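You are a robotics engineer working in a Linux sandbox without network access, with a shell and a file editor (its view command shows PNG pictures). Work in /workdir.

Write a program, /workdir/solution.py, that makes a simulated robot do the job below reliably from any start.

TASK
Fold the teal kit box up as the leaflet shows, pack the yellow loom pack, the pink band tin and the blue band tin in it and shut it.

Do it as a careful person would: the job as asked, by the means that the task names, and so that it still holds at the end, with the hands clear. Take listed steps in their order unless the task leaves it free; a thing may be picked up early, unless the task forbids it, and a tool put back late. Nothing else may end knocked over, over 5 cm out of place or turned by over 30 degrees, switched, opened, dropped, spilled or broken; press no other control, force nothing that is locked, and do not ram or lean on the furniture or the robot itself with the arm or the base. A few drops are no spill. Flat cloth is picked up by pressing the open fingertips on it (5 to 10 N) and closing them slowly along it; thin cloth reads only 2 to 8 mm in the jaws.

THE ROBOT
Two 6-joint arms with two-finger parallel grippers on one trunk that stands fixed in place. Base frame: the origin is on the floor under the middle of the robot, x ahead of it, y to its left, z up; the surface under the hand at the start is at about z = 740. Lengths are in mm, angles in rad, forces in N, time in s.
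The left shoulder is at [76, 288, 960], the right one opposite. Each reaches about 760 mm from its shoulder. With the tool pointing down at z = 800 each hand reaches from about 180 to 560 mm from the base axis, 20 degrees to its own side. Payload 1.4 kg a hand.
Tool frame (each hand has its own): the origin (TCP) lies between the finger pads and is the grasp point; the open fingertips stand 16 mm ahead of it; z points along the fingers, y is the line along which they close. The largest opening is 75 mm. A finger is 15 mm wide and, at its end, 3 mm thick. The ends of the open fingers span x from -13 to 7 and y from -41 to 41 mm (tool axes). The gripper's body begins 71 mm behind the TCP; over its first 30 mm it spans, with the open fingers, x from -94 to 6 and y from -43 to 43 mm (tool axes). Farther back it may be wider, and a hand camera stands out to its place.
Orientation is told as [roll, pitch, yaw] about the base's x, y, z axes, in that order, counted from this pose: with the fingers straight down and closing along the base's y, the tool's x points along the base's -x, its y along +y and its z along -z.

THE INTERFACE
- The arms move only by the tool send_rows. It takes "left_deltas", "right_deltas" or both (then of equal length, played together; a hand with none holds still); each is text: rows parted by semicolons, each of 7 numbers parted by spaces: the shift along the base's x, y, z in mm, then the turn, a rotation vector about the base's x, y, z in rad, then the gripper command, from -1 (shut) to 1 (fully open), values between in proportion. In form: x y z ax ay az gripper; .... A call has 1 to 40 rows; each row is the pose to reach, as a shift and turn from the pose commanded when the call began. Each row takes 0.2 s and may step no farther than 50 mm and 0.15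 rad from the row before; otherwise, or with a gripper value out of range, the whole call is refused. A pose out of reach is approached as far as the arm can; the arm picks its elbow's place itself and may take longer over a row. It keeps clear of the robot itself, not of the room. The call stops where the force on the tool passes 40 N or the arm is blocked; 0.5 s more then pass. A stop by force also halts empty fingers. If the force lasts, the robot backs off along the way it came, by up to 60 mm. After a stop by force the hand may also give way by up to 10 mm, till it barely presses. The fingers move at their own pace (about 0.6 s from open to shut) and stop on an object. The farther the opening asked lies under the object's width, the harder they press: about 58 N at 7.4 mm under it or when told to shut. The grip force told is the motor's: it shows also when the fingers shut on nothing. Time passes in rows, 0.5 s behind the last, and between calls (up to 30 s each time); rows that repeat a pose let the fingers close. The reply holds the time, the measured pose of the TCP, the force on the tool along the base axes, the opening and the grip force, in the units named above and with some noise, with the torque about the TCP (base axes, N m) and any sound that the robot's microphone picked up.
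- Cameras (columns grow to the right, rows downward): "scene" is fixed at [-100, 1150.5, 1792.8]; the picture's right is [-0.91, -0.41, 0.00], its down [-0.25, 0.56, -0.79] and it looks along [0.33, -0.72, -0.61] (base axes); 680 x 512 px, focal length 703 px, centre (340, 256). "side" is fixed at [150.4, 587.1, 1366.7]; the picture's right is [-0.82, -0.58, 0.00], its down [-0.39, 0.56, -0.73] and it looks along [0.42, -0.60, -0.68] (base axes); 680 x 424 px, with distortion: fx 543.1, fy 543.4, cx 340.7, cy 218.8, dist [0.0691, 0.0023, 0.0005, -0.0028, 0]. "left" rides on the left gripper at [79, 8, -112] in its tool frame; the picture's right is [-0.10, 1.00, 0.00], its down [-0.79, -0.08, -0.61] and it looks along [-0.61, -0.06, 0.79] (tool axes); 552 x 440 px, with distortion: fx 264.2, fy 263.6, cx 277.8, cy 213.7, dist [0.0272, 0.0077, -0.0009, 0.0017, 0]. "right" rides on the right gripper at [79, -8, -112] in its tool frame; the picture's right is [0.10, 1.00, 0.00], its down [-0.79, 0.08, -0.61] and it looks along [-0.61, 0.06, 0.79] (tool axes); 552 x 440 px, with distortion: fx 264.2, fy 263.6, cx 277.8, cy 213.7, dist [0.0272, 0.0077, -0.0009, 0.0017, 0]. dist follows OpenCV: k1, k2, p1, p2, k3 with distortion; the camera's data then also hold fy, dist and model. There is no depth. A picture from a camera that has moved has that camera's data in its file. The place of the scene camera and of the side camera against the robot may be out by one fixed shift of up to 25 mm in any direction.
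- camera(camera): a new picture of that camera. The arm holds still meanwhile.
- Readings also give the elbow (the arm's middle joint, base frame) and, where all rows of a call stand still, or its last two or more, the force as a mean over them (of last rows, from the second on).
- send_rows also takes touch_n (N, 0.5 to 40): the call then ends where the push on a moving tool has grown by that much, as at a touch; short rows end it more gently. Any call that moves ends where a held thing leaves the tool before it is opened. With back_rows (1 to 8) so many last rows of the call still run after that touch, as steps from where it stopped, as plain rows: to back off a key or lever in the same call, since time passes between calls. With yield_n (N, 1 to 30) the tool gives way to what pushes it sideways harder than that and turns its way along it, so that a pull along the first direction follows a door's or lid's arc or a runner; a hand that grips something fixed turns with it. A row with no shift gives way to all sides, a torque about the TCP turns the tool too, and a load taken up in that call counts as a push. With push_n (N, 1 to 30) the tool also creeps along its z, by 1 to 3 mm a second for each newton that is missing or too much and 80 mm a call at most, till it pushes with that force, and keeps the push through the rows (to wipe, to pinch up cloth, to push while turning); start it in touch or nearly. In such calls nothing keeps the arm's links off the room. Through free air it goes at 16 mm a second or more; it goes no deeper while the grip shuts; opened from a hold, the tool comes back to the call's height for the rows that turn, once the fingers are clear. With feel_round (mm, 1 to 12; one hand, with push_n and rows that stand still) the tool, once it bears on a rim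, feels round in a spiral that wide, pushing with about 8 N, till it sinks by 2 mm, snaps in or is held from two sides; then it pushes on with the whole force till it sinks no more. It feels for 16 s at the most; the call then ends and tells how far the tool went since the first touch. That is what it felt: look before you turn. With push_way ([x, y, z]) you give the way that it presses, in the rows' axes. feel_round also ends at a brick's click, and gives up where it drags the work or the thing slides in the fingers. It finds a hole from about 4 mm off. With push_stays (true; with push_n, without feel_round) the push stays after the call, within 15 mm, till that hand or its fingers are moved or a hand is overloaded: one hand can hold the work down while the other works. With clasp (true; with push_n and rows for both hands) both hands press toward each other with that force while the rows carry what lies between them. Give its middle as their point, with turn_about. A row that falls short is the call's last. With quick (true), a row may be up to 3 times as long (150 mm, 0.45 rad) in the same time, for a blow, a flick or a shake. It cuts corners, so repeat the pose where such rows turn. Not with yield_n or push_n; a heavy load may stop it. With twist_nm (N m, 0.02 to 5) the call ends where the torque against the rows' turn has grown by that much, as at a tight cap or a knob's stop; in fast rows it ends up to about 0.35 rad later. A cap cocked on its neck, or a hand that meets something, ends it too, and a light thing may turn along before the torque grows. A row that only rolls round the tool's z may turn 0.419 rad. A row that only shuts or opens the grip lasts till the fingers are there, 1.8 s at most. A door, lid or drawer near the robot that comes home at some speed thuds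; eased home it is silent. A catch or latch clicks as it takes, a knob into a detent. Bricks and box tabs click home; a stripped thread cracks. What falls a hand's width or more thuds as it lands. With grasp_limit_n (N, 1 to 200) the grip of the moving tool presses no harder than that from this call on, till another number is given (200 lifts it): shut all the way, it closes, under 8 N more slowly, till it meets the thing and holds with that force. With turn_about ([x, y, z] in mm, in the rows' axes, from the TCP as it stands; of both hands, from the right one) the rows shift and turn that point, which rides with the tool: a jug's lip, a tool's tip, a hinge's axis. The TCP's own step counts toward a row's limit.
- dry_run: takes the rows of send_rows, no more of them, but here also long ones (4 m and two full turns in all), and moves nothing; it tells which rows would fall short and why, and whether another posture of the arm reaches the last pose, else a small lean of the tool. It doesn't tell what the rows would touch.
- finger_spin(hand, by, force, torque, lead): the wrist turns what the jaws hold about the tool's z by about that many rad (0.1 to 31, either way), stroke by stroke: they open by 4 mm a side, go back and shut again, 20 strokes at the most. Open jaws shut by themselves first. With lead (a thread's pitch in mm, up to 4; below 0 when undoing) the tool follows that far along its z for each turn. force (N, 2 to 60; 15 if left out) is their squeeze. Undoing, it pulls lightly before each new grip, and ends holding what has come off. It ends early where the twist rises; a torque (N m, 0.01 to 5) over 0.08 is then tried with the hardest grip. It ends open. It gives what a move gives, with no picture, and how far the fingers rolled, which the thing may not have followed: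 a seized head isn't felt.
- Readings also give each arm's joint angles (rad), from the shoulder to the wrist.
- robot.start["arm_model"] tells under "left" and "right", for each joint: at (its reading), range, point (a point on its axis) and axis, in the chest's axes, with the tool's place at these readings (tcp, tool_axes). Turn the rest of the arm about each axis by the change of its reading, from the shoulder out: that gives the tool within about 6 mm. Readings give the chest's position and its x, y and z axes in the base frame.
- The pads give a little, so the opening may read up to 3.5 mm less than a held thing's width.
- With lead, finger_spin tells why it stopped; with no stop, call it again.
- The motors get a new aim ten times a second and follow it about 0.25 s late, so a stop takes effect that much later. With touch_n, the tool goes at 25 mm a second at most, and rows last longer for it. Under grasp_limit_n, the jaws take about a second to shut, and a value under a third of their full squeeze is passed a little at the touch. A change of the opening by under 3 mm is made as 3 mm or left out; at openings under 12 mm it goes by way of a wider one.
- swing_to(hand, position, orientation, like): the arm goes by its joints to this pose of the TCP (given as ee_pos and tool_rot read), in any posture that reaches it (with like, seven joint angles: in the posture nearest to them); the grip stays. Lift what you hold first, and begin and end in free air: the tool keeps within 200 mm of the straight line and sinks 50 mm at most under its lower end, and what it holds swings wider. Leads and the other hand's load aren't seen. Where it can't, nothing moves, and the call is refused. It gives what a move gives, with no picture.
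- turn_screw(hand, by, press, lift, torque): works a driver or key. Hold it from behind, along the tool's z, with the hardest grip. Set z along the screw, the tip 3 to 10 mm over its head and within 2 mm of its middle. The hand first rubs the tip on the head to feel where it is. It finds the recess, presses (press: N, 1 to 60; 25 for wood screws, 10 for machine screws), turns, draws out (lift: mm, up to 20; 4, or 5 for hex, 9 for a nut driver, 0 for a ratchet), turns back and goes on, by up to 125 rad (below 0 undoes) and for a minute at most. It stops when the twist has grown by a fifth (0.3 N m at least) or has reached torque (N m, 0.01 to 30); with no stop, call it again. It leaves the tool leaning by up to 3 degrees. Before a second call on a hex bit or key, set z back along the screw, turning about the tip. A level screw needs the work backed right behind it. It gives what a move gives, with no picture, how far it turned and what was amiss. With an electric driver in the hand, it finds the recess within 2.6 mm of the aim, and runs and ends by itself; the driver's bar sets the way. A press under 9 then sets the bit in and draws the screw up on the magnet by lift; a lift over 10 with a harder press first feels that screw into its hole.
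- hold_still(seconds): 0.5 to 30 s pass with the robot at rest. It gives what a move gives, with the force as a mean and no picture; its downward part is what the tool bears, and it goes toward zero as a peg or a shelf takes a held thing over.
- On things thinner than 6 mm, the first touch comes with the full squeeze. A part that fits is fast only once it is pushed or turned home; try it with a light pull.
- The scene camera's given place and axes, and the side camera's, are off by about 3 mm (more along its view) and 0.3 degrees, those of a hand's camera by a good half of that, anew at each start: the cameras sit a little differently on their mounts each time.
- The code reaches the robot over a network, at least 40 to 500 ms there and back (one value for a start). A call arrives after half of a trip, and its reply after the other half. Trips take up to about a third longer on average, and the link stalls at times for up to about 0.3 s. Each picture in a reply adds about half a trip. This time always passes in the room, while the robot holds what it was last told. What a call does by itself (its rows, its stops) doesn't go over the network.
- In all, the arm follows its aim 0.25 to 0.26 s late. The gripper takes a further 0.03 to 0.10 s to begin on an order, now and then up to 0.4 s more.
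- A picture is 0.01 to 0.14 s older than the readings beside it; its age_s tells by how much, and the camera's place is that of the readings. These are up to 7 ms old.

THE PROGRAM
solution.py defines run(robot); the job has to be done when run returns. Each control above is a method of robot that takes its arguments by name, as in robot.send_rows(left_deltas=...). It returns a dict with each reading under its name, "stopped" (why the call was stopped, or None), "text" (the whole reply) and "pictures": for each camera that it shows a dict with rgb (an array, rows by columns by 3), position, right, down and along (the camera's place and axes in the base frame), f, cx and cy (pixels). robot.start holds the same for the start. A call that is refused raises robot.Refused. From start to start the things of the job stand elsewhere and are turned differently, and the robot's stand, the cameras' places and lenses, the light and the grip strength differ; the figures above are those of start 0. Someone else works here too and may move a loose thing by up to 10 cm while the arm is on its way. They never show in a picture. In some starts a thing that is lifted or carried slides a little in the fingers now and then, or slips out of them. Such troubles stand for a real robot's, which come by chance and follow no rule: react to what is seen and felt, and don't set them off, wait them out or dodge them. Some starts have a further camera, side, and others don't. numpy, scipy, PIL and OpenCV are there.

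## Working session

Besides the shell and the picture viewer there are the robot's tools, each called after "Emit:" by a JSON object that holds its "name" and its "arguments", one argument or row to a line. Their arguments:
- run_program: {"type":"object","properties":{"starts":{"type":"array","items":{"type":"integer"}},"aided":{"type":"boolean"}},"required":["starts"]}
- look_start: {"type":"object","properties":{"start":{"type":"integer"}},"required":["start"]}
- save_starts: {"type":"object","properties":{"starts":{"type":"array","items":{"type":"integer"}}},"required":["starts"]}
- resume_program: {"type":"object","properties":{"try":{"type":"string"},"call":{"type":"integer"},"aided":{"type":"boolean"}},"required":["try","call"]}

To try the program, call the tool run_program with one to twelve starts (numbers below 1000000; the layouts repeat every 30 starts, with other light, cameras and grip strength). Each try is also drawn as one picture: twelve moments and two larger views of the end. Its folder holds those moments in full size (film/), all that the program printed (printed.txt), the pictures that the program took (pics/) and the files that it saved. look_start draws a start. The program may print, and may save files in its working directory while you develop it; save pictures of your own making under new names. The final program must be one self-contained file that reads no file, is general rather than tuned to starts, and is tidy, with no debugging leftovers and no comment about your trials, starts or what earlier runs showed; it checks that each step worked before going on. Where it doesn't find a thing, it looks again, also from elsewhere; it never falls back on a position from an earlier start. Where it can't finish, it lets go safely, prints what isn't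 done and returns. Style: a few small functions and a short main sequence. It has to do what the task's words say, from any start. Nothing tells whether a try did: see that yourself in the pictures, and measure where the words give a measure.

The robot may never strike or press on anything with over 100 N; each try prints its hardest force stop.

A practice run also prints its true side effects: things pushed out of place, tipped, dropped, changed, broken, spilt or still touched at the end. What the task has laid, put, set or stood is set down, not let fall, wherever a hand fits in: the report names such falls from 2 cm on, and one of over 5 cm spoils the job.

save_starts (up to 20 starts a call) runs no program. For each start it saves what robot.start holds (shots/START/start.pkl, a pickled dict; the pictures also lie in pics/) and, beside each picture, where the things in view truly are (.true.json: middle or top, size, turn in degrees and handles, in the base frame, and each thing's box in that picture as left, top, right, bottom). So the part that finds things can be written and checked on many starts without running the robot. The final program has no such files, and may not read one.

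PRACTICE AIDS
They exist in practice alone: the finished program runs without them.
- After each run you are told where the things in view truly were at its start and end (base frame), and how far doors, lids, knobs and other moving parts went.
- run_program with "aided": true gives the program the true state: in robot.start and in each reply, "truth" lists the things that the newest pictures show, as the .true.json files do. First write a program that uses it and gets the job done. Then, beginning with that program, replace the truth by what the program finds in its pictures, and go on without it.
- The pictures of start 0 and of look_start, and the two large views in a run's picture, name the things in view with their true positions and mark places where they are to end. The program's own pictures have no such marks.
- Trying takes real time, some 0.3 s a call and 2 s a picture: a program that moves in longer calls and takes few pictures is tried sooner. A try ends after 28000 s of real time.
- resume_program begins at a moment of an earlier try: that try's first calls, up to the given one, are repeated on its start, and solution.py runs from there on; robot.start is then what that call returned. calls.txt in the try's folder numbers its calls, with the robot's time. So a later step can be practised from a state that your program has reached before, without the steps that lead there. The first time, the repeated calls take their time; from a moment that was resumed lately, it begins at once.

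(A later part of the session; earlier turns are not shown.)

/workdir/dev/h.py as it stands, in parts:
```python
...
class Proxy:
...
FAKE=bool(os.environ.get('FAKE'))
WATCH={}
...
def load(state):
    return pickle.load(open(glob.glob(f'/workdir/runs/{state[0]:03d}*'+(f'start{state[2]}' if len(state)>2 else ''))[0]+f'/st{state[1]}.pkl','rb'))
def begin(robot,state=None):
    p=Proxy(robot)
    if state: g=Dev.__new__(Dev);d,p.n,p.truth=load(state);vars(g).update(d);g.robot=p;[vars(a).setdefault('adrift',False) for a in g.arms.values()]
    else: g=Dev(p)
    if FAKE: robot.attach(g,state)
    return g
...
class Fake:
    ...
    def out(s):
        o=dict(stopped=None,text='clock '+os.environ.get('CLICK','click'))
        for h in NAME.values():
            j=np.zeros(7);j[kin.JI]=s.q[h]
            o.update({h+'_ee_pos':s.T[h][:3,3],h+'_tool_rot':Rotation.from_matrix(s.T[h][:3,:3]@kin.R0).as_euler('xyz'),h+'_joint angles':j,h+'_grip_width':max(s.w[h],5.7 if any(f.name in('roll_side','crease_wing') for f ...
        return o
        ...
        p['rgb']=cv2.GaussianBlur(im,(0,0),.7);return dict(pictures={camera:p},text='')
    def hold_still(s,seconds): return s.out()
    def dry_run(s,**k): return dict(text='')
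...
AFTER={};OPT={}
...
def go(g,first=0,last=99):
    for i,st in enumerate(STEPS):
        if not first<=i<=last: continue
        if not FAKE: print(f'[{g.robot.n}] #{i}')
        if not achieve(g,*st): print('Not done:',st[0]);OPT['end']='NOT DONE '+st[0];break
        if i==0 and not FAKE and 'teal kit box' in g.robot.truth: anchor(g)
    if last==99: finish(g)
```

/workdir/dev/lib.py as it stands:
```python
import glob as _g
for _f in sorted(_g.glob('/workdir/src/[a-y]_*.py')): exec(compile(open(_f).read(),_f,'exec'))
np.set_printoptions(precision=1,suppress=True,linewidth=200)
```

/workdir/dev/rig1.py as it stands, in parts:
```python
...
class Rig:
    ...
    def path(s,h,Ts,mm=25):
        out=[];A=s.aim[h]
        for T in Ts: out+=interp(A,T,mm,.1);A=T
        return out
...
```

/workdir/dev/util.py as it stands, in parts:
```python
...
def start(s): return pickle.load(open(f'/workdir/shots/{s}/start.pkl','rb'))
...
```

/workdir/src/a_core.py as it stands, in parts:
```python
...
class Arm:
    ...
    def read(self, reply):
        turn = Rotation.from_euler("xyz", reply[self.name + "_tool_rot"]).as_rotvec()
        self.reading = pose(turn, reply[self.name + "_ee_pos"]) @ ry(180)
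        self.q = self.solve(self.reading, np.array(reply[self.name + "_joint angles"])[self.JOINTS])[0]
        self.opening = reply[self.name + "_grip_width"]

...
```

```bash
cd /workdir; cat src/f_sides.py src/g_lid.py src/h_goods.py src/y_main.py
```

```text
# ---------------------------------------------------------------- the ears and the side walls

def fold_back_ear(rig, side):
    """Sweeps the ear round against its wall, with the fingertip low so that the wall stays up."""
    sweep = [hand(x, y, z, 0, out, front) for x, y, z, out, front in (
        (175, 105, 60, 35, 20), (104, 105, 14, 46, 16), (105, 74, 13, 46, 16), (115, 54, 11, 44, 18), (115, 36, 11, 42, 20),
        (103, 20, 10, 40, 30), (86, 12, 9, 34, 40), (66, 15, 9, 26, 45), (52, 26, 9, 22, 45))]
    clear = hand(47, 12, 14, 0, 22, 45), hand(65, 0, 65, 0, 25, 40)
    rig.move(side, (hand(185, 0, 70, 45, 35, 15), 0, FREE), *sweep[:2], step=25, wait=0)
    rig.move(side, *sweep[2:6], step=10)
    if rig.tip(side)[1, 3] < 35:
        rig.move(side, *sweep[6:], step=10, wait=0)
    else:
        # The ear of a wall that leans forward digs into the flap. The last push leans the wall back.
        rig.move(side, sweep[3], hand(150, 50, 60, 0, 40, 25), hand(130, 0, 70, 0, 35, 35), *clear[::-1], step=15, wait=0)
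    rig.move(side, (hand(47, 38, 9, 0, 22, 45), None, (0, 1, 0)), step=10, wait=2)
    rig.move(side, (clear[0], None, FREE), clear[1], step=15, wait=0)
    rig.folds["back ear", side] = 88
    look(rig, side, ("back ear", side))
    if rig.folds["back ear", side] < 30:
        raise Trouble("a back ear did not come round")
    rig.folds["back ear", side] = 88


def fold_front_ear(rig, side):
    """Sweeps the ear round against the wall that the other hand holds."""
    sweep = [hand(x, y, z, yaw, 36, front) for x, y, z, yaw, front in (
        (160, -60, 80, 70, 8), (135, -97, 55, 70, 0), (112, -95, 22, 70, 0), (114, -55, 22, 70, 4), (112, -36, 22, 70, 8),
        (101, -22, 22, 70, 12), (84, -15, 22, 72, 12), (64, -17, 22, 76, 12), (49, -25, 22, 80, 8), (42, -36, 22, 84, 5))]
    rig.move(side, (sweep[0], 0, FREE), *sweep[1:3], step=25, wait=0)
    rig.move(side, *sweep[3:-1], (sweep[-1], None, (-1, -2.5, 0)), step=10, wait=2)
    rig.move(side, (hand(44, -20, 30, 80, 36, 12), None, FREE), hand(70, -15, 75, 70, 36, 12), step=15, wait=0)
    rig.folds["front ear", side] = 88


def roll_side(rig, side):
    """Raises a side flap, rolls it over the ears and pinches the double wall together."""
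    def inner(x, z, out, width=0, inward=0, up=0):
        return hand(x, -4, z, 0, out, 31) @ shift(0, -width / 2), width, (-inward, 0, up)

    def outer(x, z, out, width, up=0):
        return hand(x, -4, z, 0, out, 31) @ shift(0, width / 2), width, (0, 0, up)

    def under(wall, top):
        """A point of the inner wall's underside at these angles of the creases."""
        return (85.7 + 50 * cos(wall) + 4.7 * cos(wall + top / 2) + 30 * cos(wall + top),
                0.75 + 50 * sin(wall) + 4.7 * sin(wall + top / 2) + 30 * sin(wall + top))

    grip, rig.heard = rig.aim(-side), ""
    rig.move(side, inner(205, 70, 35), inner(205, 12, 45), step=25, wait=0)
    rig.move(-side, (grip, None, FREE), shift(85, 0, 6) @ ry(5) @ shift(-85) @ grip, step=8)
    rig.move(side, inner(178, 12, 45), step=10, wait=0)
    rig.move(-side, grip, (grip, None, (0, 0, -15)), step=8)
    rig.folds.update({("outer", side): 45, ("top", side): 35, ("inner", side): 35})
    rig.move(side, inner(165, 25, 45), inner(*under(30, 18), 45, 0, 0.5, 0.5), inner(*under(50, 28), 42, 0, 1),
             inner(*under(70, 35), 35, 0, 1.3))
    rig.move(side, inner(*under(88, 45), 30, 20, 1.5, -0.5), inner(*under(91, 70), 30, 42, 1, -1.5),
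             inner(53, 50, 30, 42, 0.5, -2), inner(55, 35, 20, 36, 0, -2), inner(64, 24, 8, 24, 0, -1.5), step=10)
    pinch = outer(87, 22, -3, 17), outer(87, 22, 4, 12, 0.5), outer(86.5, 22, 12, 0, 0.5), outer(84, 22, 0, 0, -2)
    rig.together({side: pinch, -side: [(grip, None, (0, 0, -force)) for force in (6, 6, 6, 15)]}, step=6, wait=2)
    if not 4 < rig.arms[side].opening < 7.5:
        raise Trouble("a side wall did not roll over")
    rig.box = rig.box @ shift(side * (rig.tip(side)[0, 3] - 83.3))
    if rig.box[1, 3] > 185:
        carry(rig, spot(385, 175, 10), side)
    # Leaning the shut fingers inward shears the inner wall down, so that its tabs enter their slots.
    rig.move(side, outer(84, 22, -16, 0, -5), step=6, wait=2)
    rig.move(side, outer(84, 22, -16, 0), inner(76, 22, -12, 26), inner(71, 26, 0, 26), inner(71, 70, 5, 26), step=15, wait=0)


def lock_side(rig, side):
    """Presses on the top of a double wall till its tabs click into the floor; the other hand lets go."""
    def tip(z, force=0):
        return shift(83, 0, z) @ rz(30 if side == RIGHT else 0) @ hand(yaw=90, front=26), 0, (0, 0, -force)

    rig.move(side, tip(80), tip(60), step=20, wait=0)
    rig.move(side, tip(53), tip(53, 14), step=4)
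    if "click" not in rig.heard:
        let_go(rig)
    if "click" not in rig.heard:
        # The ear of a back wall that leans holds the top up.
        behind = [hand(175, 100, 60, 0, 35, 20), hand(140, 100, 50, 0, 42, 14), hand(62, 90, 44, 0, 50, 3)]
        rig.move(-side, (behind[0], 0), *behind[1:], step=25, wait=0)
        rig.move(-side, hand(62, 64, 44, 0, 50, 3), (hand(62, 58, 44, 0, 50, 3), None, (0, -3.5, 0)), step=6)
        rig.move(side, tip(53, 5), tip(53, 14), tip(53, 5), tip(53, 24))
        rig.move(-side, (behind[2], None, FREE), *behind[1::-1], step=25, wait=0)
    lift_off(rig, side)
    rig.move(side, hand(*READY), step=30, wait=0)
    if "click" not in rig.heard:
        raise Trouble("the tabs of a side wall did not click")
    rig.folds.update({("outer", side): 90, ("top", side): 90, ("inner", side): 90})


# ---------------------------------------------------------------- the lid

def lid_frame(lid):
    """z runs up the lid from its crease, y out of its outer face; at 0 it is upright, at 90 shut."""
    return shift(0, 51, 50.75) @ rx(lid)


def tuck_frame(lid, tuck):
    return lid_frame(lid) @ shift(0, 0, 99.6) @ rx(tuck)


def turn_wing(rig, side):
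    """Pinches a wing that stands out and turns it forward."""
    def held(angle):
        return shift(77.2, 51) @ rz(-angle) @ hand(26, 0, 112, 90, np.interp(angle, (0, 135), (30, 20)))

    start = held(rig.folds.get(("wing", side), 0))
    rig.move(side, (back(start, 70), 45, FREE), start, (start, 0), step=20, wait=2)
    if not 0.5 < rig.arms[side].opening < 3:
        raise Trouble("a wing is not between the fingers")
    rig.move(side, *map(held, (20, 45, 70, 90, 115, 135, 115, 90, 72)), (held(72), 30), back(held(72), 60))
    rig.folds["wing", side] = 70


def crease_wing(rig, side):
    """Squeezes a wing against the lid, from where it springs back to square."""
    def jaws(x, width, ahead=25):
        return hand(77.2 + x, 51 - ahead + width / 2, 105, 90, 45), width

    rig.move(side, (*jaws(75, 45), FREE), step=25, wait=0)
    rig.move(side, jaws(25, 45), jaws(-22, 45))
    rig.move(side, jaws(-22, 3, 3.5), step=6, wait=2)
    caught = rig.arms[side].opening > 3.9
    rig.move(side, jaws(-22, 45), jaws(25, 45), jaws(75, 45), wait=0)
    rig.folds["wing", side] = 92 if caught else 20
    if not caught:
        raise Trouble("the finger passed by a wing")


def fold_tuck(rig):
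    """Pinches the tuck flap and turns it while it leads the lid back, where that stays open."""
    def held(lid, tuck):
        return tuck_frame(lid, tuck) @ hand(42, 0, 24, 90, 20)

    rig.move(RIGHT, (shift(110) @ held(0, 28), 70, FREE), held(0, 28), (held(0, 28), 0), step=20, wait=2)
    if not 0.5 < rig.arms[RIGHT].opening < 3:
        raise Trouble("the tuck flap is not between the fingers")
    rig.move(RIGHT, *[held(-90 * share, 28 + 112 * share) for share in np.linspace(0, 1, 8)[1:]])
    rig.move(RIGHT, held(-75, 117), held(-60, 95), held(-45, 72), (held(-45, 72), 30), back(held(-45, 72), 50))
    rig.folds["tuck"] = 70


def shut_lid(rig):
    """One finger pushes the lid forward, the other bends the tuck flap in till that is behind the front wall."""
    def behind(lid, width, lean, force=2):
        tip = lid_frame(lid) @ shift(32, 1, 99.6) @ rx(max(lean - lid, 0)) @ shift(0, 0, -26)
        return (shift(*tip[:3, 3]) @ rx(lean) @ hand(0, -width / 2, 0, 90, 29), width,
                (0, -force * cos(lid), -force * sin(lid)))

    def squeezing(lid, tuck):
        half = (180 - tuck) / 2
        return behind(lid, 52 * sin(half) + 2 * cos(half), max(lid - half, 0))

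    if rig.folds["lid"] < 20:
        start = behind(-60, 70, 20, 0)
        rig.move(RIGHT, (shift(140, -70, 20) @ start[0], 70, FREE), shift(130, 0, 10) @ start[0], start, step=25, wait=0)
        rig.move(RIGHT, *[behind(lid, 70, 20, 1.5) for lid in range(-45, 31, 15)], behind(40, 70, 14), behind(48, 70, 0))
    else:
        start = behind(48, 70, 0, 0)
        rig.move(RIGHT, (shift(60, 0, 45) @ start[0], 70, FREE), shift(z=35) @ start[0], start, step=20, wait=0)
    rig.move(RIGHT, *[squeezing(48, tuck) for tuck in (60, 80, 100, 115, 130)], step=6, wait=2)
    let_go(rig)
    rig.move(RIGHT, squeezing(58, 130), squeezing(66, 125), squeezing(73, 120), step=8, wait=2)
    rig.move(RIGHT, behind(75, 48, 15), behind(78, 54, 12), behind(84, 54, 12), behind(90, 54, 12, 4), behind(90, 54, 12, 10), step=6)
    if rig.tip(RIGHT)[2, 3] - rig.aim(RIGHT)[2, 3] > 8:
        raise Trouble("the lid does not go down")
    rig.move(RIGHT, *[behind(lid, 54, 12, 0) for lid in (90, 80, 60)], shift(z=40) @ behind(60, 54, 12)[0], wait=0)
    rig.folds["tuck"] = 90


# ---------------------------------------------------------------- the goods

# For each thing: its hue, its least saturation, its length and width, and from where to where up it is coloured.
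GOODS = {"yellow loom pack": (52, 0.5, 70, 34, 0, 20), "pink band tin": (338, 0.2, 42, 42, 13, 19),
         "blue band tin": (220, 0.3, 42, 42, 13, 19)}
# For each thing: its x in the box, the hand's yaw there, and the least and most that it may lean there.
SLOTS = dict(zip(GOODS, ((0, 0, 5, 33), (-46, 90, 22, 32), (46, 90, 4, 12))))
BOARD = 8.0
CORNER = np.array([150.0, -580.0])


def top_view(view, height):
    """Hue, saturation and brightness at a height over the table, a pixel a mm; the table is white."""
    grey = view.rgb[::4, ::4].reshape(-1, 3) + 1
    grey = grey[(grey.min(1) > 0.7 * grey.max(1)) & (grey.mean(1) > np.median(grey))]
    x, y = np.mgrid[:600, :850] + CORNER[:, None, None]
    pixels = view.project(np.dstack([x, y, np.full_like(x, TABLE + height)])).astype(np.float32)
    flat = cv2.remap(view.rgb / np.median(grey, 0), pixels, None, cv2.INTER_LINEAR)
    return cv2.cvtColor(cv2.GaussianBlur(flat, (0, 0), 1), cv2.COLOR_RGB2HSV)


def find_thing(view, name, support=BOARD - 1):
    """The pose of a thing's underside, y along its length, if the picture shows most of its outline."""
    hue, saturation, length, width, low, high = GOODS[name]
    hsv = top_view(view, support + high)
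    off = np.abs((hsv[..., 0] - hue + 180) % 360 - 180)
    mask = np.float32((off < (11 if length > width else 20)) & (hsv[..., 1] > saturation) & (hsv[..., 2] > 0.1))
    blobs, best = cv2.GaussianBlur(mask, (0, 0), 14), (0.6 if length > width else 0.3, None)
    if length > width:
        rim, turns = np.array(symmetric([(width / 2, -length / 2), (width / 2, length / 2)])), range(0, 180, 3)
    else:
        rim, turns = np.array([(cos(angle), sin(angle)) for angle in range(0, 360, 10)]) * width / 2, [0]
    for _ in range(3):
        peak = cv2.minMaxLoc(blobs)[3]
        cv2.circle(blobs, peak, 55, 0, -1)
        around, middle = cv2.getRectSubPix(mask, (201, 201), peak), CORNER + peak[::-1]
        skirt = (view.pose[:2, 3] - middle) * (high - low) / (view.pose[2, 3] - TABLE - support - low)
        for turn in turns:
            top = rim @ rz(turn)[:2, :2].T + 70
            hull = cv2.convexHull(np.int32(np.vstack([top, top + skirt])[:, ::-1] * 8))
            shape = cv2.fillConvexPoly(np.zeros((141, 141), np.float32), hull, 1, shift=3)
            kernel = cv2.GaussianBlur(shape, (0, 0), 2) - cv2.GaussianBlur(shape, (0, 0), 5)
            _, score, _, at = cv2.minMaxLoc(cv2.matchTemplate(around, kernel / (kernel * shape).sum(), cv2.TM_CCORR))
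            if score > best[0]:
                best = score, shift(*(middle + at[::-1] - 30), TABLE + support) @ rz(turn)
    if DEBUG: print(name[:4], round(best[0], 2), end=' ')
    return best[1]


DEBUG = False


def find_goods(rig, *names):
    """Looks over the table, from one place after another, till all of these are seen."""
    for x, y, yaw, front in ((350, -250, 0, 20), (380, -140, 20, 20), (360, -380, -10, 15), (310, -200, 0, 0),
                             (480, -200, 20, 25), (310, -350, 0, 0), (480, -330, 0, 25), (310, -80, 30, 0)):
        rig.move(RIGHT, (inv(rig.box) @ spot(x, y) @ hand(0, 0, 140, yaw, 0, front), 75, FREE), step=35, wait=2)
        view = rig.view(RIGHT)
        seen = {name: find_thing(view, name) for name in names}
        rig.places.update({name: place for name, place in seen.items() if place is not None})
        names = [name for name in names if seen[name] is None]
        if not names:
            return
    raise Trouble("not found: the " + " and the ".join(names))


def lies_in_box(rig, name):
    """Looks into the box: whether the thing is on its floor."""
    rig.move(RIGHT, (hand(10, 15, 105, 0, 5, 16), 75, FREE), step=30, wait=2)
    view = rig.view(RIGHT)
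    locate(rig, view)
    place = find_thing(view, name, CARD)
    if DEBUG and place is not None: print('in box at', (inv(rig.box) @ place)[:2, 3], round(heading(inv(rig.box) @ place)), end=' ')
    return place is not None and np.all(np.abs((inv(rig.box) @ place)[:2, 3]) < (68, 36))


def grip_on(rig, name, place):
    """The hand's pose on a thing: leaning as it will in the box, with the camera clear of the trunk."""
    arm, (length, width) = rig.arms[RIGHT], GOODS[name][2:4]
    easy = arm.reach(spot(380, -200, -25) @ hand(z=40, front=15), arm.q)
    for lean in sorted(range(-20, 46, 5), key=lambda lean: abs(lean - np.mean(SLOTS[name][2:]))):
        grips = [place @ rz(turn) @ hand(z=4, front=lean) for turn in range(0, 360, 180 if length > width else 15)]
        grips = [grip for grip in grips if apply(grip, [(83, -8, -138), (-44, 0, -250)])[:, 0].min() > 205]
        postures = [(arm.reach(shift(z=62) @ grip, easy, 0.1), arm.reach(grip, easy, 0.1), grip) for grip in grips]
        options = [(norm(q - easy), grip) for above, q, grip in postures if above is not None and q is not None]
        if options:
            return inv(rig.box) @ min(options, key=lambda option: option[0])[1]
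    raise Trouble(f"the {name} is out of reach")


def take(rig, name):
    """Goes over a thing, looks again from there till it is where it was thought to be, and grips it gently."""
    width = GOODS[name][3]
    rig.move(RIGHT, hand(*READY), step=30, wait=0)
    for _ in range(4):
        expected = rig.places[name]
        rig.move(RIGHT, (shift(z=60) @ grip_on(rig, name, expected), width + 28, FREE), step=30, wait=2)
        place = find_thing(rig.view(RIGHT), name)
        if place is None:
            find_goods(rig, name)
            continue
        rig.places[name] = place
        if norm(difference(place, expected)[0]) < 15:
            break
    else:
        raise Trouble(f"the {name} is not seen clearly")
    grip = grip_on(rig, name, place)
    rig.move(RIGHT, shift(z=30) @ grip, grip, shift(z=-5) @ grip, step=8)
    above = rig.tip(RIGHT)[2, 3] - grip[2, 3]
    if above > 12:
        raise Trouble(f"a finger came down on the {name}")
    rig.move(RIGHT, shift(z=above + 1) @ grip, wait=0)
    if not width - 7 < rig.grasp(RIGHT, 10) < width + 4:
        raise Trouble(f"the {name} is not between the fingers")
    rig.load = name
    rig.lifted.add(name)
    rig.move(RIGHT, shift(z=45) @ rig.aim(RIGHT), wait=0)


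def set_down(rig, target):
    """Lowers the carried thing till it stands, opens and rises."""
    rig.move(RIGHT, shift(z=6) @ target, (target, None, (0, 0, -2)), step=7)
    if rig.tip(RIGHT)[2, 3] - target[2, 3] > 12:
        raise Trouble(f"something is in the way of the {rig.load}")
    rig.load = None
    rig.move(RIGHT, (target, rig.arms[RIGHT].opening + 14, FREE), target, target, shift(z=40) @ target, step=20, wait=0)
    rig.move(RIGHT, shift(z=64) @ target, step=20, wait=0, grasp_limit_n=200)


def put(rig, name):
    """Carries the held thing in front of the lid's wing into the box and sets it down."""
    x, yaw, least, most = SLOTS[name]
    lean = np.clip(-np.degrees(np.arcsin(rig.aim(RIGHT)[2, 0])), least, most)
    slot = shift(x, 3) @ rz(yaw) @ hand(z=CARD + 3, front=lean)
    over = shift(0, -15, 82) @ slot
    rig.move(RIGHT, shift(185 - x, -5) @ over, over, step=20, wait=2)
    locate(rig, rig.view(RIGHT))
    rig.move(RIGHT, over, shift(z=66) @ slot, wait=2)
    rig.move(RIGHT, shift(z=30) @ slot, step=7)
    if rig.tip(RIGHT)[2, 3] > 47 or rig.arms[RIGHT].opening < GOODS[name][3] - 7:
        raise Trouble(f"the {name} does not go into the box")
    set_down(rig, slot)


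# ---------------------------------------------------------------- the job

def check(rig, side, fold, least, most=180):
    stand_aside(rig, -side)
    look(rig, side, fold)
    if not least < rig.folds[fold] < most:
        raise Trouble(f"the {fold} stands at {rig.folds[fold]:.0f} degrees")


def packing_spot(rig):
    """Near enough for the right hand to pack the box, and clear of the goods."""
    y = np.clip(rig.goods_edge + 165, 60, 120)
    return spot(np.interp(y, (90, 120), (375, 355)), y, 4)


def bend_back_wall(rig):
    if rig.folds.get("back", 0) < 22:
        x, y = rig.box[:2, 3]
        home = np.clip(rig.goods_edge + 275, 80, 240)
        bring(rig, spot(max(min(x - 8, 325), x - 85), np.clip(y + 20, 0, max(home, 180)), 9))
        start_back_wall(rig, spot(max(385, x - 31), home, 3 + (home - 60) * 0.04))
    check(rig, LEFT, "back", 22)


def bend_front_wall(rig):
    if rig.folds.get("front", 0) < 13:
        start_front_wall(rig)
    check(rig, LEFT, "front", 13)


def stand_back_wall(rig):
    if rig.folds["back"] < 80:
        fold_back_wall(rig)
    check(rig, LEFT, "back", 80)


def make_side(rig, side):
    if side == RIGHT and not rig.holder:
        raise_front_wall(rig)
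    hold(rig, -side)
    if side == LEFT:
        carry(rig, spot(390, max(packing_spot(rig)[1, 3], 90), 0))
    look(rig, side)
    if rig.folds.get(("outer", side), 0) < 15:
        fold_back_ear(rig, side)
        fold_front_ear(rig, side)
    roll_side(rig, side)
    lock_side(rig, side)


def fold_wing(rig, side):
    hold(rig, -side)
    if side == RIGHT:
        carry(rig, packing_spot(rig))
    if rig.folds.get(("wing", side), 0) < 30:
        turn_wing(rig, side)
    crease_wing(rig, side)


def open_lid(rig):
    if rig.folds.get("lid", 0) > -30:
        hold(rig, LEFT)
        fold_tuck(rig)
    let_go(rig)
    check(rig, RIGHT, "lid", -90, -30)


def pack(rig, name):
    if not rig.load:
        look(rig, RIGHT)
        if name in rig.lifted and lies_in_box(rig, name):
            return
        take(rig, name)
    put(rig, name)
    if not lies_in_box(rig, name):
        raise Trouble(f"the {name} is not seen in the box")


def close(rig):
    if rig.folds["lid"] < 20:
        hold(rig, LEFT)
        carry(rig, spot(398, rig.box[1, 3], 0))
    if rig.folds["lid"] < 74:
        look(rig, RIGHT)
        rig.move(RIGHT, hand(*READY), step=30, wait=0)
        shut_lid(rig)
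    check(rig, LEFT, "lid", 74)


# Each step: what it does, its function with its arguments, and the folds to measure after a trouble.
STEPS = [
    ("find the flat box", survey, (), ()),
    ("draw it clear of the goods", free_blank, (), ()),
    ("bend the back wall", bend_back_wall, (), ("back",)),
    ("bend the front wall", bend_front_wall, (), ("front",)),
    ("stand the back wall up", stand_back_wall, (), ("back",)),
    ("fold and lock the right side", make_side, (RIGHT,), (("outer", RIGHT),)),
    ("fold and lock the left side", make_side, (LEFT,), (("outer", LEFT),)),
    ("fold the lid's left wing", fold_wing, (LEFT,), ()),
    ("fold the lid's right wing", fold_wing, (RIGHT,), ()),
    ("fold the tuck flap", open_lid, (), ("lid",)),
    *((f"pack the {name}", pack, (name,), ()) for name in GOODS),
    ("shut the lid", close, (), ("lid",))]


def achieve(rig, title, step, arguments, loose):
    """Does a step; after a trouble it draws back, looks and tries again. Tells whether it worked."""
    for attempt in range(4):
        try:
            if attempt:
                withdraw(rig)
                if rig.folds.get(("inner", RIGHT)) == 90:
                    let_go(rig)
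                look(rig, RIGHT if rig.holder else LEFT, *loose)
                withdraw(rig)
            step(rig, *arguments)
            return True
        except (Trouble, rig.robot.Refused) as trouble:
            print(f"Trying to {title}: {trouble}")
            if DEBUG is not None: print('   at', *[f'{t.name}:{t.lineno}' for t in __import__('traceback').extract_tb(trouble.__traceback__) if '/src/' in t.filename and 'a_core' not in t.filename][1:])
    return False


def finish(rig):
    """Sets down what is still carried, lets go of the box and takes the hands clear."""
    withdraw(rig)
    if rig.load:
        grip = grip_on(rig, rig.load, rig.places[rig.load])
        rig.move(RIGHT, shift(z=60) @ grip, step=25)
        set_down(rig, grip)
    let_go(rig)
    stand_aside(rig, LEFT, RIGHT)


def run(robot):
    rig = Rig(robot)
    for number, step in enumerate(STEPS):
        if not achieve(rig, *step):
            print("Not done:", "; ".join(title for title, *_ in STEPS[number:]))
            break
    try:
        finish(rig)
    except (Trouble, robot.Refused) as trouble:
        print(f"The hands may not be clear: {trouble}")
```

```bash
cd /workdir; cat dev/fk.py; cat dev/lg.py; grep -n "#13" runs/113_*/log.txt; cat > solution.py <<'E'
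import sys;sys.path.insert(0,'/workdir/dev')
from h import *
AFTER.update(shut_lid='scene')
WATCH.update(shut_lid='scene')
lib.DEBUG=not FAKE
@main
def run(robot):
    g=begin(robot,(113,512,32))
    for a in g.arms.values(): a.adrift=True
    go(g,13)
E
python3 dev/fk.py 32
```

```text
"""python3 dev/fk.py 0,1,2 : kinematic check of solution.py"""
import os,sys,runpy,traceback;os.environ['FAKE']='1';sys.path.insert(0,'/workdir/dev')
from h import *
os.makedirs('/tmp/fk',exist_ok=True);os.chdir('/tmp/fk')
for n in (range(30) if sys.argv[1]=='all' else eval('['+sys.argv[1]+']')):
    r=Fake(n)
    try: runpy.run_path(sys.argv[2] if len(sys.argv)>2 else '/workdir/solution.py')['run'](r);e='ok'
    except Trouble as x: e='FAIL '+str(x)+' '+' '.join(f'{t.name}:{t.lineno}' for t in traceback.extract_tb(x.__traceback__) if ('/src/' in t.filename and 'a_core' not in t.filename) or 'solution' in t.filename)
    print(n,e,round(r.t),'s',*[f'| {k} {v}' for k,v in r.worst.items()],flush=True)
"""python3 dev/lg.py run [start] [pattern] : condensed logs"""
import sys,glob,re
for d in sorted(glob.glob(f'/workdir/runs/{sys.argv[1]}_start'+(sys.argv[2] if len(sys.argv)>2 and sys.argv[2]!='-' else '*'))):
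    print('==',d.split('_')[-1]);out=[]
    for l in open(d+'/log.txt'):
        if l.startswith('Traceback'): break
        if len(sys.argv)>3 and not re.search(sys.argv[3],l): continue
        l=re.sub(r' (tilt 0|[lr](wt=9[45]|iw=8[45]|ow=(89|90)|[fb]e=(89|90))|fw=(89|90))(?= |$)','',l.strip());l=re.sub(r'\[ *(-?\d+)\. +(-?\d+)\. +-?0\.\]',r'\1,\2',l).replace('-0','0').replace('box ','').replace(' {}','').replace("'",'')
        out.append(l)
    print(' | '.join(out))
runs/113_start31/log.txt:58:blue 0.68 in box at [51.2  1.2] 88 [488] #13
runs/113_start32/log.txt:61:blue 0.64 in box at [47.6 -2.9] 89 [512] #13
runs/113_start33/log.txt:59:blue 0.67 in box at [50.   2.2] 88 [500] #13
runs/113_start37/log.txt:58:blue 0.6 in box at [49.8  2.1] 88 [481] #13
runs/113_start38/log.txt:58:blue 0.64 in box at [49.9  2.9] 88 [490] #13
runs/113_start39/log.txt:58:blue 0.61 in box at [48.5  3.8] 86 [497] #13
runs/113_start42/log.txt:59:blue 0.57 in box at [52.9  3.1] 89 [504] #13Traceback (most recent call last):
  File "/workdir/dev/fk.py", line 7, in <module>
    try: runpy.run_path(sys.argv[2] if len(sys.argv)>2 else '/workdir/solution.py')['run'](r);e='ok'
         ~~~~~~~~~~~~~~~~~~~~~~~~~~~~~~~~~~~~~~~~~~~~~~~~~~~~~~~~~~~~~~~~~~~~~~~~~~~~~~~~~^^^
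  File "/workdir/dev/h.py", line 153, in run
    if FAKE: return f(robot)
                    ~^^^^^^^
  File "/workdir/solution.py", line 10, in run
    go(g,13)
    ~~^^^^^^
  File "/workdir/dev/h.py", line 167, in go
    if not achieve(g,*st): print('Not done:',st[0]);OPT['end']='NOT DONE '+st[0];break
           ~~~~~~~^^^^^^^
  File "/workdir/dev/h.py", line 129, in w
    r=f(g,*a,**k)
  File "/workdir/src/y_main.py", line 118, in achieve
    step(rig, *arguments)
    ~~~~^^^^^^^^^^^^^^^^^
  File "/workdir/src/y_main.py", line 83, in close
    hold(rig, LEFT)
    ~~~~^^^^^^^^^^^
  File "/workdir/dev/h.py", line 129, in w
    r=f(g,*a,**k)
  File "/workdir/src/d_hands.py", line 107, in hold
    look(rig, side)
    ~~~~^^^^^^^^^^^
  File "/workdir/dev/h.py", line 129, in w
    r=f(g,*a,**k)
  File "/workdir/src/c_survey.py", line 44, in look
    if locate(rig, rig.view(side), *loose, reach=reach):
                   ~~~~~~~~^^^^^^
  File "/workdir/dev/h.py", line 43, in view
    save(g);v=Rig.view(g,c);save(g)
              ~~~~~~~~^^^^^
  File "/workdir/src/a_core.py", line 342, in view
    self.anchor(camera)
    ~~~~~~~~~~~^^^^^^^^
  File "/workdir/src/a_core.py", line 324, in anchor
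    arm.read(self.robot.swing_to(hand=arm.name, position=arm.command[:3, 3].tolist(), orientation=turn.tolist(),
             ~~~~~~~~~~~~~~~~~~~^^^^^^^^^^^^^^^^^^^^^^^^^^^^^^^^^^^^^^^^^^^^^^^^^^^^^^^^^^^^^^^^^^^^^^^^^^^^^^^^
                                 like=np.insert(arm.q, 2, 0).tolist()))
                                 ^^^^^^^^^^^^^^^^^^^^^^^^^^^^^^^^^^^^^
  File "/workdir/dev/h.py", line 18, in f
    r=getattr(s.r,k)(**a)
      ~~~~~~~^^^^^^^
AttributeError: 'Fake' object has no attribute 'swing_to'
```

```bash
cd /workdir; python3 - <<'E'
p='dev/h.py';s=open(p).read()
s=s.replace("""    p=Proxy(robot)
    if state:""","""    p=Proxy(robot)
    if isinstance(state,list): state=min(state,key=lambda st:abs(st[2]%30-robot.n) if FAKE else sum(norm(a.reading[:3,3]-robot.start[a.name+'_ee_pos']) for a in load(st)[0]['arms'].values()))
    if state:""")
s=s.replace("    def hold_still(s,seconds)","    def swing_to(s,**k): return s.out()\n    def hold_still(s,seconds)")
open(p,'w').write(s)
E
cat > solution.py <<'E'
import sys;sys.path.insert(0,'/workdir/dev')
from h import *
AFTER.update(shut_lid='scene')
WATCH.update(shut_lid='scene')
lib.DEBUG=not FAKE
@main
def run(robot):
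    g=begin(robot,[(113,512,32),(113,500,33),(113,504,42),(113,497,39),(113,488,31),(113,481,37),(113,490,38)])
    for a in g.arms.values(): a.adrift=True
    go(g,13)
E
HIT=1 python3 dev/fk.py 32,33,42
```

```text
32 ok 61 s | shut_lid:68r r/tf/palm:-11 r/rlw/palm:-7 | shut_lid:69r r/tf/palm:-4 r/rlw/palm:1 | shut_lid:75r beam29
33 ok 60 s | shut_lid:68r r/tf/palm:-8 r/rlw/palm:-4 | shut_lid:69r r/tf/palm:-0 r/rlw/palm:3 | shut_lid:75r beam33
42 ok 61 s | shut_lid:68r r/tf/palm:-9 r/rlw/palm:-5 | shut_lid:69r r/tf/palm:-1 r/rlw/palm:2
```

Emit:
{"name": "resume_program", "arguments": {
  "try": "113_start33",
  "call": 500,
  "aided": true
}}

```text
start 33: the program ran to its end; ended at 1027 s after 194 calls; force stops 0; side effects: none; picture: runs/118_start33/film.png
truly, at the start (base frame, mm): teal kit box middle [405.0, -4.0, 741.0], turned -71.0 degrees; yellow loom pack middle [502.0, -392.0, 758.0], turned -152.0 degrees; teal kit box inside top [409.0, -3.0, 742.0], turned -71.0 degrees; pink band tin middle [431.0, -260.0, 757.0], turned -152.0 degrees; blue band tin middle [466.0, -326.0, 757.0], turned -152.0 degrees; teal kit box front wall middle [333.0, -28.0, 741.0], turned to 0.0 degrees (shut 90.0, open 0.0); teal kit box left front ear middle [300.0, 72.0, 741.0], turned to -0.0 degrees (shut 90.0, open 0.0); teal kit box left outer wall middle [369.0, 101.0, 741.0], turned to -0.0 degrees (shut 90.0, open 0.0); teal kit box left wall top middle [360.0, 127.0, 741.0], turned to -0.0 degrees (shut 90.0, open 0.0); teal kit box right front ear middle [368.0, -127.0, 741.0], turned to -0.0 degrees (shut 90.0, open 0.0); teal kit box left inner wall middle [352.0, 152.0, 741.0], turned to -0.0 degrees (shut 90.0, open 0.0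); teal kit box left back ear middle [441.0, 120.0, 741.0], turned to 0.0 degrees (shut 90.0, open 0.0); teal kit box right outer wall middle [440.0, -109.0, 741.0], turned to -0.0 degrees (shut 90.0, open 0.0); teal kit box back wall middle [477.0, 21.0, 741.0], turned to -0.0 degrees (shut 90.0, open 0.0); teal kit box right wall top middle [449.0, -135.0, 741.0], turned to -0.0 degrees (shut 90.0, open 0.0); teal kit box right inner wall middle [458.0, -160.0, 741.0], turned to -0.0 degrees (shut 90.0, open 0.0)
truly, at the end (base frame, mm): teal kit box middle [377.0, 65.0, 741.0], turned -105.0 degrees; yellow loom pack middle [380.0, 59.0, 752.0], turned 164.0 degrees; teal kit box inside top [381.0, 64.0, 742.0], turned -105.0 degrees; pink band tin middle [396.0, 99.0, 751.0], turned -45.0 degrees; blue band tin middle [384.0, 9.0, 751.0], turned -25.0 degrees; teal kit box right lid wing middle [356.0, -9.0, 811.0], turned to 93.8 degrees (shut 90.0, open 0.0); teal kit box right wall top middle [354.0, -16.0, 791.0], turned to 94.3 degrees (shut 90.0, open 0.0); teal kit box left lid wing middle [397.0, 139.0, 811.0], turned to 93.4 degrees (shut 90.0, open 0.0); teal kit box left wall top middle [399.0, 146.0, 791.0], turned to 95.1 degrees (shut 90.0, open 0.0); teal kit box right outer wall middle [354.0, -18.0, 766.0], turned to 89.5 degrees (shut 90.0, open 0.0); teal kit box left front ear middle [371.0, 153.0, 765.0], turned to 89.4 degrees (shut 90.0, open 0.0); teal kit box right inner wall middle [355.0, -13.0, 766.0], turned to 84.8 degrees (shut 90.0, open 0.0); teal kit box right back ear middle [382.0, -23.0, 764.0], turned to 89.4 degrees (shut 90.0, open 0.0); teal kit box right front ear middle [326.0, -8.0, 765.0], turned to 89.4 degrees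 (shut 90.0, open 0.0); teal kit box left outer wall middle [400.0, 148.0, 766.0], turned to 89.5 degrees (shut 90.0, open 0.0); teal kit box left inner wall middle [398.0, 143.0, 766.0], turned to 84.0 degrees (shut 90.0, open 0.0)
truly, parts that move: teal kit box front wall turns from 90 (shut) to 0 (open) degrees: 0 at the start, 0 to 91.2 on the way, 89.4 at the end; teal kit box left front ear turns from 90 (shut) to 0 (open) degrees: -0 at the start, -0 to 172 on the way, 89.4 at the end; teal kit box left outer wall turns from 90 (shut) to 0 (open) degrees: -0 at the start, -0 to 90.5 on the way, 89.5 at the end; teal kit box left wall top turns from 90 (shut) to 0 (open) degrees: -0 at the start, -0.2 to 100.4 on the way, 95.1 at the end; teal kit box right front ear turns from 90 (shut) to 0 (open) degrees: -0 at the start, -0 to 172 on the way, 89.4 at the end; teal kit box left inner wall turns from 90 (shut) to 0 (open) degrees: -0 at the start, -0 to 102.8 on the way, 84 at the end; teal kit box left back ear turns from 90 (shut) to 0 (open) degrees: 0 at the start, -51 to 171.5 on the way, 89.4 at the end; teal kit box right outer wall turns from 90 (shut) to 0 (open) degrees: -0 at the start, -0 to 90.5 on the way, 89.5 at the end
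NOT DONE shut the lid
Trying to shut the lid: the lid stands at 35 degrees
at close:89 check:9
Trying to shut the lid: the lid stands at 46 degrees
at close:89 check:9
Trying to shut the lid: the lid stands at 44 degrees
at close:89 check:9
Trying to shut the lid: the lid stands at 40 degrees
at close:89 check:9
```

```bash
cd /workdir; cut -c1-220 runs/118_start33/log.txt | head -60; cat dev/pm.py
```

```text
[500] #13
agreeing 382 {} [506] box [-1. -0.  0.] -1 tilt 0 lfe=89 liw=84 llw=92 low=90 lwt=95 rbe=89 rfe=89 riw=85 rlw=96 row=90 rwt=94
agreeing 198 {} [518] box [-0. -1.  0.] -1 tilt 0 bw=89 fw=90 lbe=89 lfe=89 liw=84 llw=92 low=90 lwt=95 rfe=89 rlw=96 rwt=94
[520] > shut_lid
[522] shut_lid:68 r aim [ 32.  113.8  63.3] at [ 75.7 125.6  60.9] F [-6.5  0.5 -2.2] w 69.9
[523] box [-6.  2.  0.] 1 tilt 0 fw=91 l=-63 lbe=89 lfe=90 liw=84 low=90 lwt=95 rbe=89 rlw=113 rwt=94 tf=72
[525] shut_lid:69 r aim [ 32.  -38.  100.7] at [ 32.2 -24.3 106.4] F [-0.8 -2.8 -2.5] w 70.2
[526] box [-4. -2.  0.] -2 tilt 0 fw=90 l=29 lbe=90 lfe=89 liw=84 llw=92 low=90 lwt=95 rlw=96 rwt=94 tf=-12
[528] shut_lid:73 r aim [ 32.  -14.   96.1] at [ 31.4  -1.9 101.1] F [ 0.9 -4.  -0.2] w 24.3
[529] box [-4. -3.  0.] -2 tilt 0 fw=90 l=38 lbe=89 lfe=89 liw=84 llw=92 low=90 lwt=95 rlw=96 rwt=94 tf=-37
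[533] shut_lid:75 r aim [ 32.  -29.2  63.8] at [ 30.9 -31.2  64.4] F [-0.8  1.2 -3.5] w 27.2
[534] box [-5. -9.  0.] -12 tilt 0 bw=92 fw=90 l=66 llw=93 rbe=90 rfe=89 riw=85 rlw=96 row=90 rwt=94 tf=-13
[536] shut_lid:76 r aim [ 32.  -49.   46.1] at [ 28.4 -43.5  53.3] F [ -0.8   0.3 -12.1] w 54.3
[537] box [-8. -7.  0.] -11 tilt 0 bw=90 fw=86 l=81 llw=93 rbe=89 rfe=89 riw=85 rlw=95 row=90 rwt=94 tf=-62
[539] shut_lid:79 r aim [ 32.  -38.6 122.8] at [ 33.4 -37.7 122.2] F [-0.1 -0.1  0.2] w 54.6
[540] box [-8. -9.  0.] -12 tilt 0 fw=89 l=44 llw=93 lwt=95 rbe=89 rfe=89 riw=85 rlw=95 row=90 rwt=94 tf=-8
[541] box [-8. -9.  0.] -12 tilt 0 fw=89 l=44 llw=93 lwt=95 rbe=89 rfe=89 riw=85 rlw=95 row=90 rwt=94 tf=-8
agreeing 346 {'l': 35} [546] box [-1.  1.  0.] 0 tilt 0 bw=90 fw=89 l=44 lbe=89 lfe=89 liw=84 llw=93 low=90 lwt=95 rlw=95 tf=-8
Trying to shut the lid: the lid stands at 35 degrees
   at close:89 check:9
agreeing 343 {'l': 34} [557] box [-1.  1.  0.] 0 tilt 0 bw=90 fw=89 l=44 lbe=89 lfe=89 liw=84 llw=93 low=90 lwt=95 rlw=95 tf=-8
agreeing 89 {} [568] box [-1.  1.  0.] 0 tilt 0 bw=90 fw=89 l=44 llw=93 rbe=89 rfe=89 riw=85 rlw=95 row=90 rwt=94 tf=-8
agreeing 166 {} [571] box [ 1. -0.  0.] 0 tilt 0 bw=90 fw=89 l=44 llw=93 rbe=89 rfe=89 riw=85 rlw=95 row=90 rwt=94 tf=-8
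[573] > shut_lid
[575] shut_lid:72 r aim [ 32.  -38.  100.7] at [ 30.6 -38.  101.4] F [0.1 0.1 0. ] w 69.9
[576] box [ 1. -0.  0.] 0 tilt 0 bw=90 fw=89 l=48 llw=93 rbe=89 rfe=89 riw=85 rlw=95 row=90 rwt=94 tf=-8
[578] shut_lid:73 r aim [ 32.  -14.   96.1] at [ 35.6 -25.   87. ] F [-0.1  0.2 -0.3] w 23.1
[579] box [ 2. -0.  0.] -2 tilt 0 bw=91 fw=89 l=59 llw=93 rbe=89 rfe=89 riw=85 rlw=95 row=90 rwt=94 tf=-32
[581] shut_lid:75 r aim [ 32.  -29.2  63.8] at [ 35.5 -32.5  59.3] F [-0.3  0.2 -1.7] w 26.3
[582] box [2. 1. 0.] -1 tilt 0 bw=91 fw=89 l=78 llw=93 rbe=90 rfe=89 riw=85 rlw=95 row=90 rwt=94 tf=-25
[584] shut_lid:76 r aim [ 32.  -49.   46.1] at [ 33.9 -48.1  46.3] F [ -0.8  -0.3 -10.9] w 54.2
[585] box [ 1. -7.  0.] -3 tilt 0 bw=92 fw=89 l=88 llw=93 rbe=90 rfe=89 riw=85 rlw=94 row=90 rwt=94 tf=-60
[587] shut_lid:79 r aim [ 32.  -38.6 122.8] at [ 32.3 -38.3 121.6] F [ 0.2 -0.2  0.6] w 54.0
[588] box [ 1. -5.  0.] -3 tilt 0 bw=91 fw=90 l=52 llw=93 rbe=90 rfe=89 riw=85 rlw=94 row=90 rwt=94 tf=-8
[589] box [ 1. -5.  0.] -3 tilt 0 bw=91 fw=90 l=52 llw=93 rbe=90 rfe=89 riw=85 rlw=94 row=90 rwt=94 tf=-8
agreeing 299 {'l': 46} [594] box [-1.  0.  0.] -1 tilt 0 bw=91 fw=90 l=50 lbe=89 lfe=89 liw=84 llw=93 low=90 lwt=95 rlw=94 tf=-8
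Trying to shut the lid: the lid stands at 46 degrees
   at close:89 check:9
agreeing 485 {'l': 45} [605] box [0. 2. 0.] -1 tilt 0 bw=91 fw=90 l=50 lbe=89 lfe=89 liw=84 llw=93 low=90 lwt=95 rlw=94 tf=-8
agreeing 161 {} [616] box [-1.  2.  0.] -1 tilt 0 bw=91 fw=90 l=50 llw=93 rbe=89 rfe=89 riw=85 rlw=94 row=90 rwt=94 tf=-8
[618] > shut_lid
[620] shut_lid:72 r aim [ 32.  -38.  100.7] at [ 31.6 -38.7 101.1] F [ 0.1 -0.  -0.2] w 70.1
[621] box [-1.  2.  0.] -1 tilt 0 bw=91 fw=90 l=50 llw=93 rbe=89 rfe=89 riw=85 rlw=94 row=90 rwt=94 tf=-8
[623] shut_lid:73 r aim [ 32.  -14.   96.1] at [ 37.8 -26.4  85.9] F [-0.1  0.4 -0.4] w 23.5
[624] box [ 2. 11.  0.] -1 tilt 0 bw=91 fw=90 l=64 llw=93 rbe=89 rfe=89 riw=85 rlw=94 row=90 rwt=94 tf=-31
[626] shut_lid:75 r aim [ 32.  -29.2  63.8] at [ 34.6 -30.5  63.7] F [-1.3  0.8 -2.5] w 26.5
[627] box [ 0. 12.  0.] -1 tilt 0 bw=91 fw=90 l=76 llw=93 rbe=89 rfe=89 riw=85 rlw=94 row=90 rwt=94 tf=-14
[629] shut_lid:76 r aim [ 32.  -49.   46.1] at [ 32.4 -47.9  46.5] F [ -0.3  -0.2 -10.2] w 54.3
[630] box [-0. -7.  0.] -3 tilt 0 bw=91 fw=89 l=89 llw=93 rbe=90 rfe=89 riw=85 rlw=94 row=90 rwt=94 tf=-60
[632] shut_lid:79 r aim [ 32.  -38.6 122.8] at [ 33.6 -39.5 121.1] F [ 0.2 -0.2  0.2] w 54.1
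[633] box [-1. -6.  0.] -3 tilt 0 bw=91 fw=89 l=53 llw=93 rbe=89 rfe=89 riw=85 rlw=94 row=90 rwt=94 tf=-8
[634] box [-1. -6.  0.] -3 tilt 0 bw=91 fw=89 l=53 llw=93 rbe=89 rfe=89 riw=85 rlw=94 row=90 rwt=94 tf=-8
agreeing 492 {'l': 44} [639] box [1. 2. 0.] 0 tilt 0 bw=91 fw=89 l=50 lbe=89 lfe=89 liw=84 llw=93 low=90 lwt=95 rlw=94 tf=-8
Trying to shut the lid: the lid stands at 44 degrees
   at close:89 check:9
agreeing 379 {'l': 43} [650] box [-1. -0.  0.] 0 tilt 0 bw=91 fw=89 l=50 lbe=89 lfe=89 liw=84 llw=93 low=90 lwt=95 rlw=94 tf=-8
agreeing 167 {} [661] box [-1.  1.  0.] 0 tilt 0 bw=91 fw=89 l=50 llw=93 rbe=89 rfe=89 riw=85 rlw=94 row=90 rwt=94 tf=-8
[663] > shut_lid
[665] shut_lid:72 r aim [ 32.  -38.  100.7] at [ 31.3 -39.7 102.7] F [-0.4  0.3 -0.8] w 69.8
[666] box [-1.  1.  0.] 0 tilt 0 bw=91 fw=89 l=50 llw=93 rbe=89 rfe=89 riw=85 rlw=94 row=90 rwt=94 tf=-8
"""python3 dev/pm.py run:start:call ... : the picture of that camera call (or the next one); run:start:fN a film frame"""
import sys,os;sys.path.insert(0,'/workdir/dev')
from util import *
ims=[]
for a in sys.argv[1:]:
    r,s,n=a.split(':');d=glob.glob(f'/workdir/runs/{r}_start{s}')[0]
    if n[0]=='f':
        im=cv2.imread(sorted(glob.glob(d+'/film/*.png'))[int(n[1:])])[:,:,::-1];ims.append(cv2.resize(im,(int(340*im.shape[1]/im.shape[0]),340),interpolation=cv2.INTER_AREA));continue
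    fs=[f for f in sorted(glob.glob(d+'/pics/*.png'),key=lambda f:int(f.split('/')[-1].split('_')[0])) if not f.split('/')[-1].startswith('000')]
    calls=[int(l.split()[0].rstrip(':.')) for l in open(d+'/calls.txt') if 'camera' in l]
    calls=calls[-len(fs):];fs=fs[-len(calls):]
    i=[i for i,c in enumerate(calls) if c>=int(n)];i=i[0] if i else -1;f=fs[i];p=loadpic(f);im=p['rgb']
    if p['f']<300: im=im[::-1,::-1][100:].copy()
    else:
        c=proj(p,camT(p),np.array(eval(os.environ.get('C','[390,130,790.]'))));dd=np.linalg.norm(p['position']-[345,20,770]);r_=int(p['f']/dd*float(os.environ.get('R',290)))
        im=cv2.resize(cv2.getRectSubPix(im,(2*r_,int(2*r_*340/552)),tuple(map(float,c))),(552,340),interpolation=cv2.INTER_CUBIC)
    cv2.putText(im,f'{s} {calls[i]}',(3,14),0,.5,(255,255,0),1);ims.append(im)
montage(ims,min(3,len(ims)),'/workdir/pics/a.png',float(os.environ.get('F',.75)))
```

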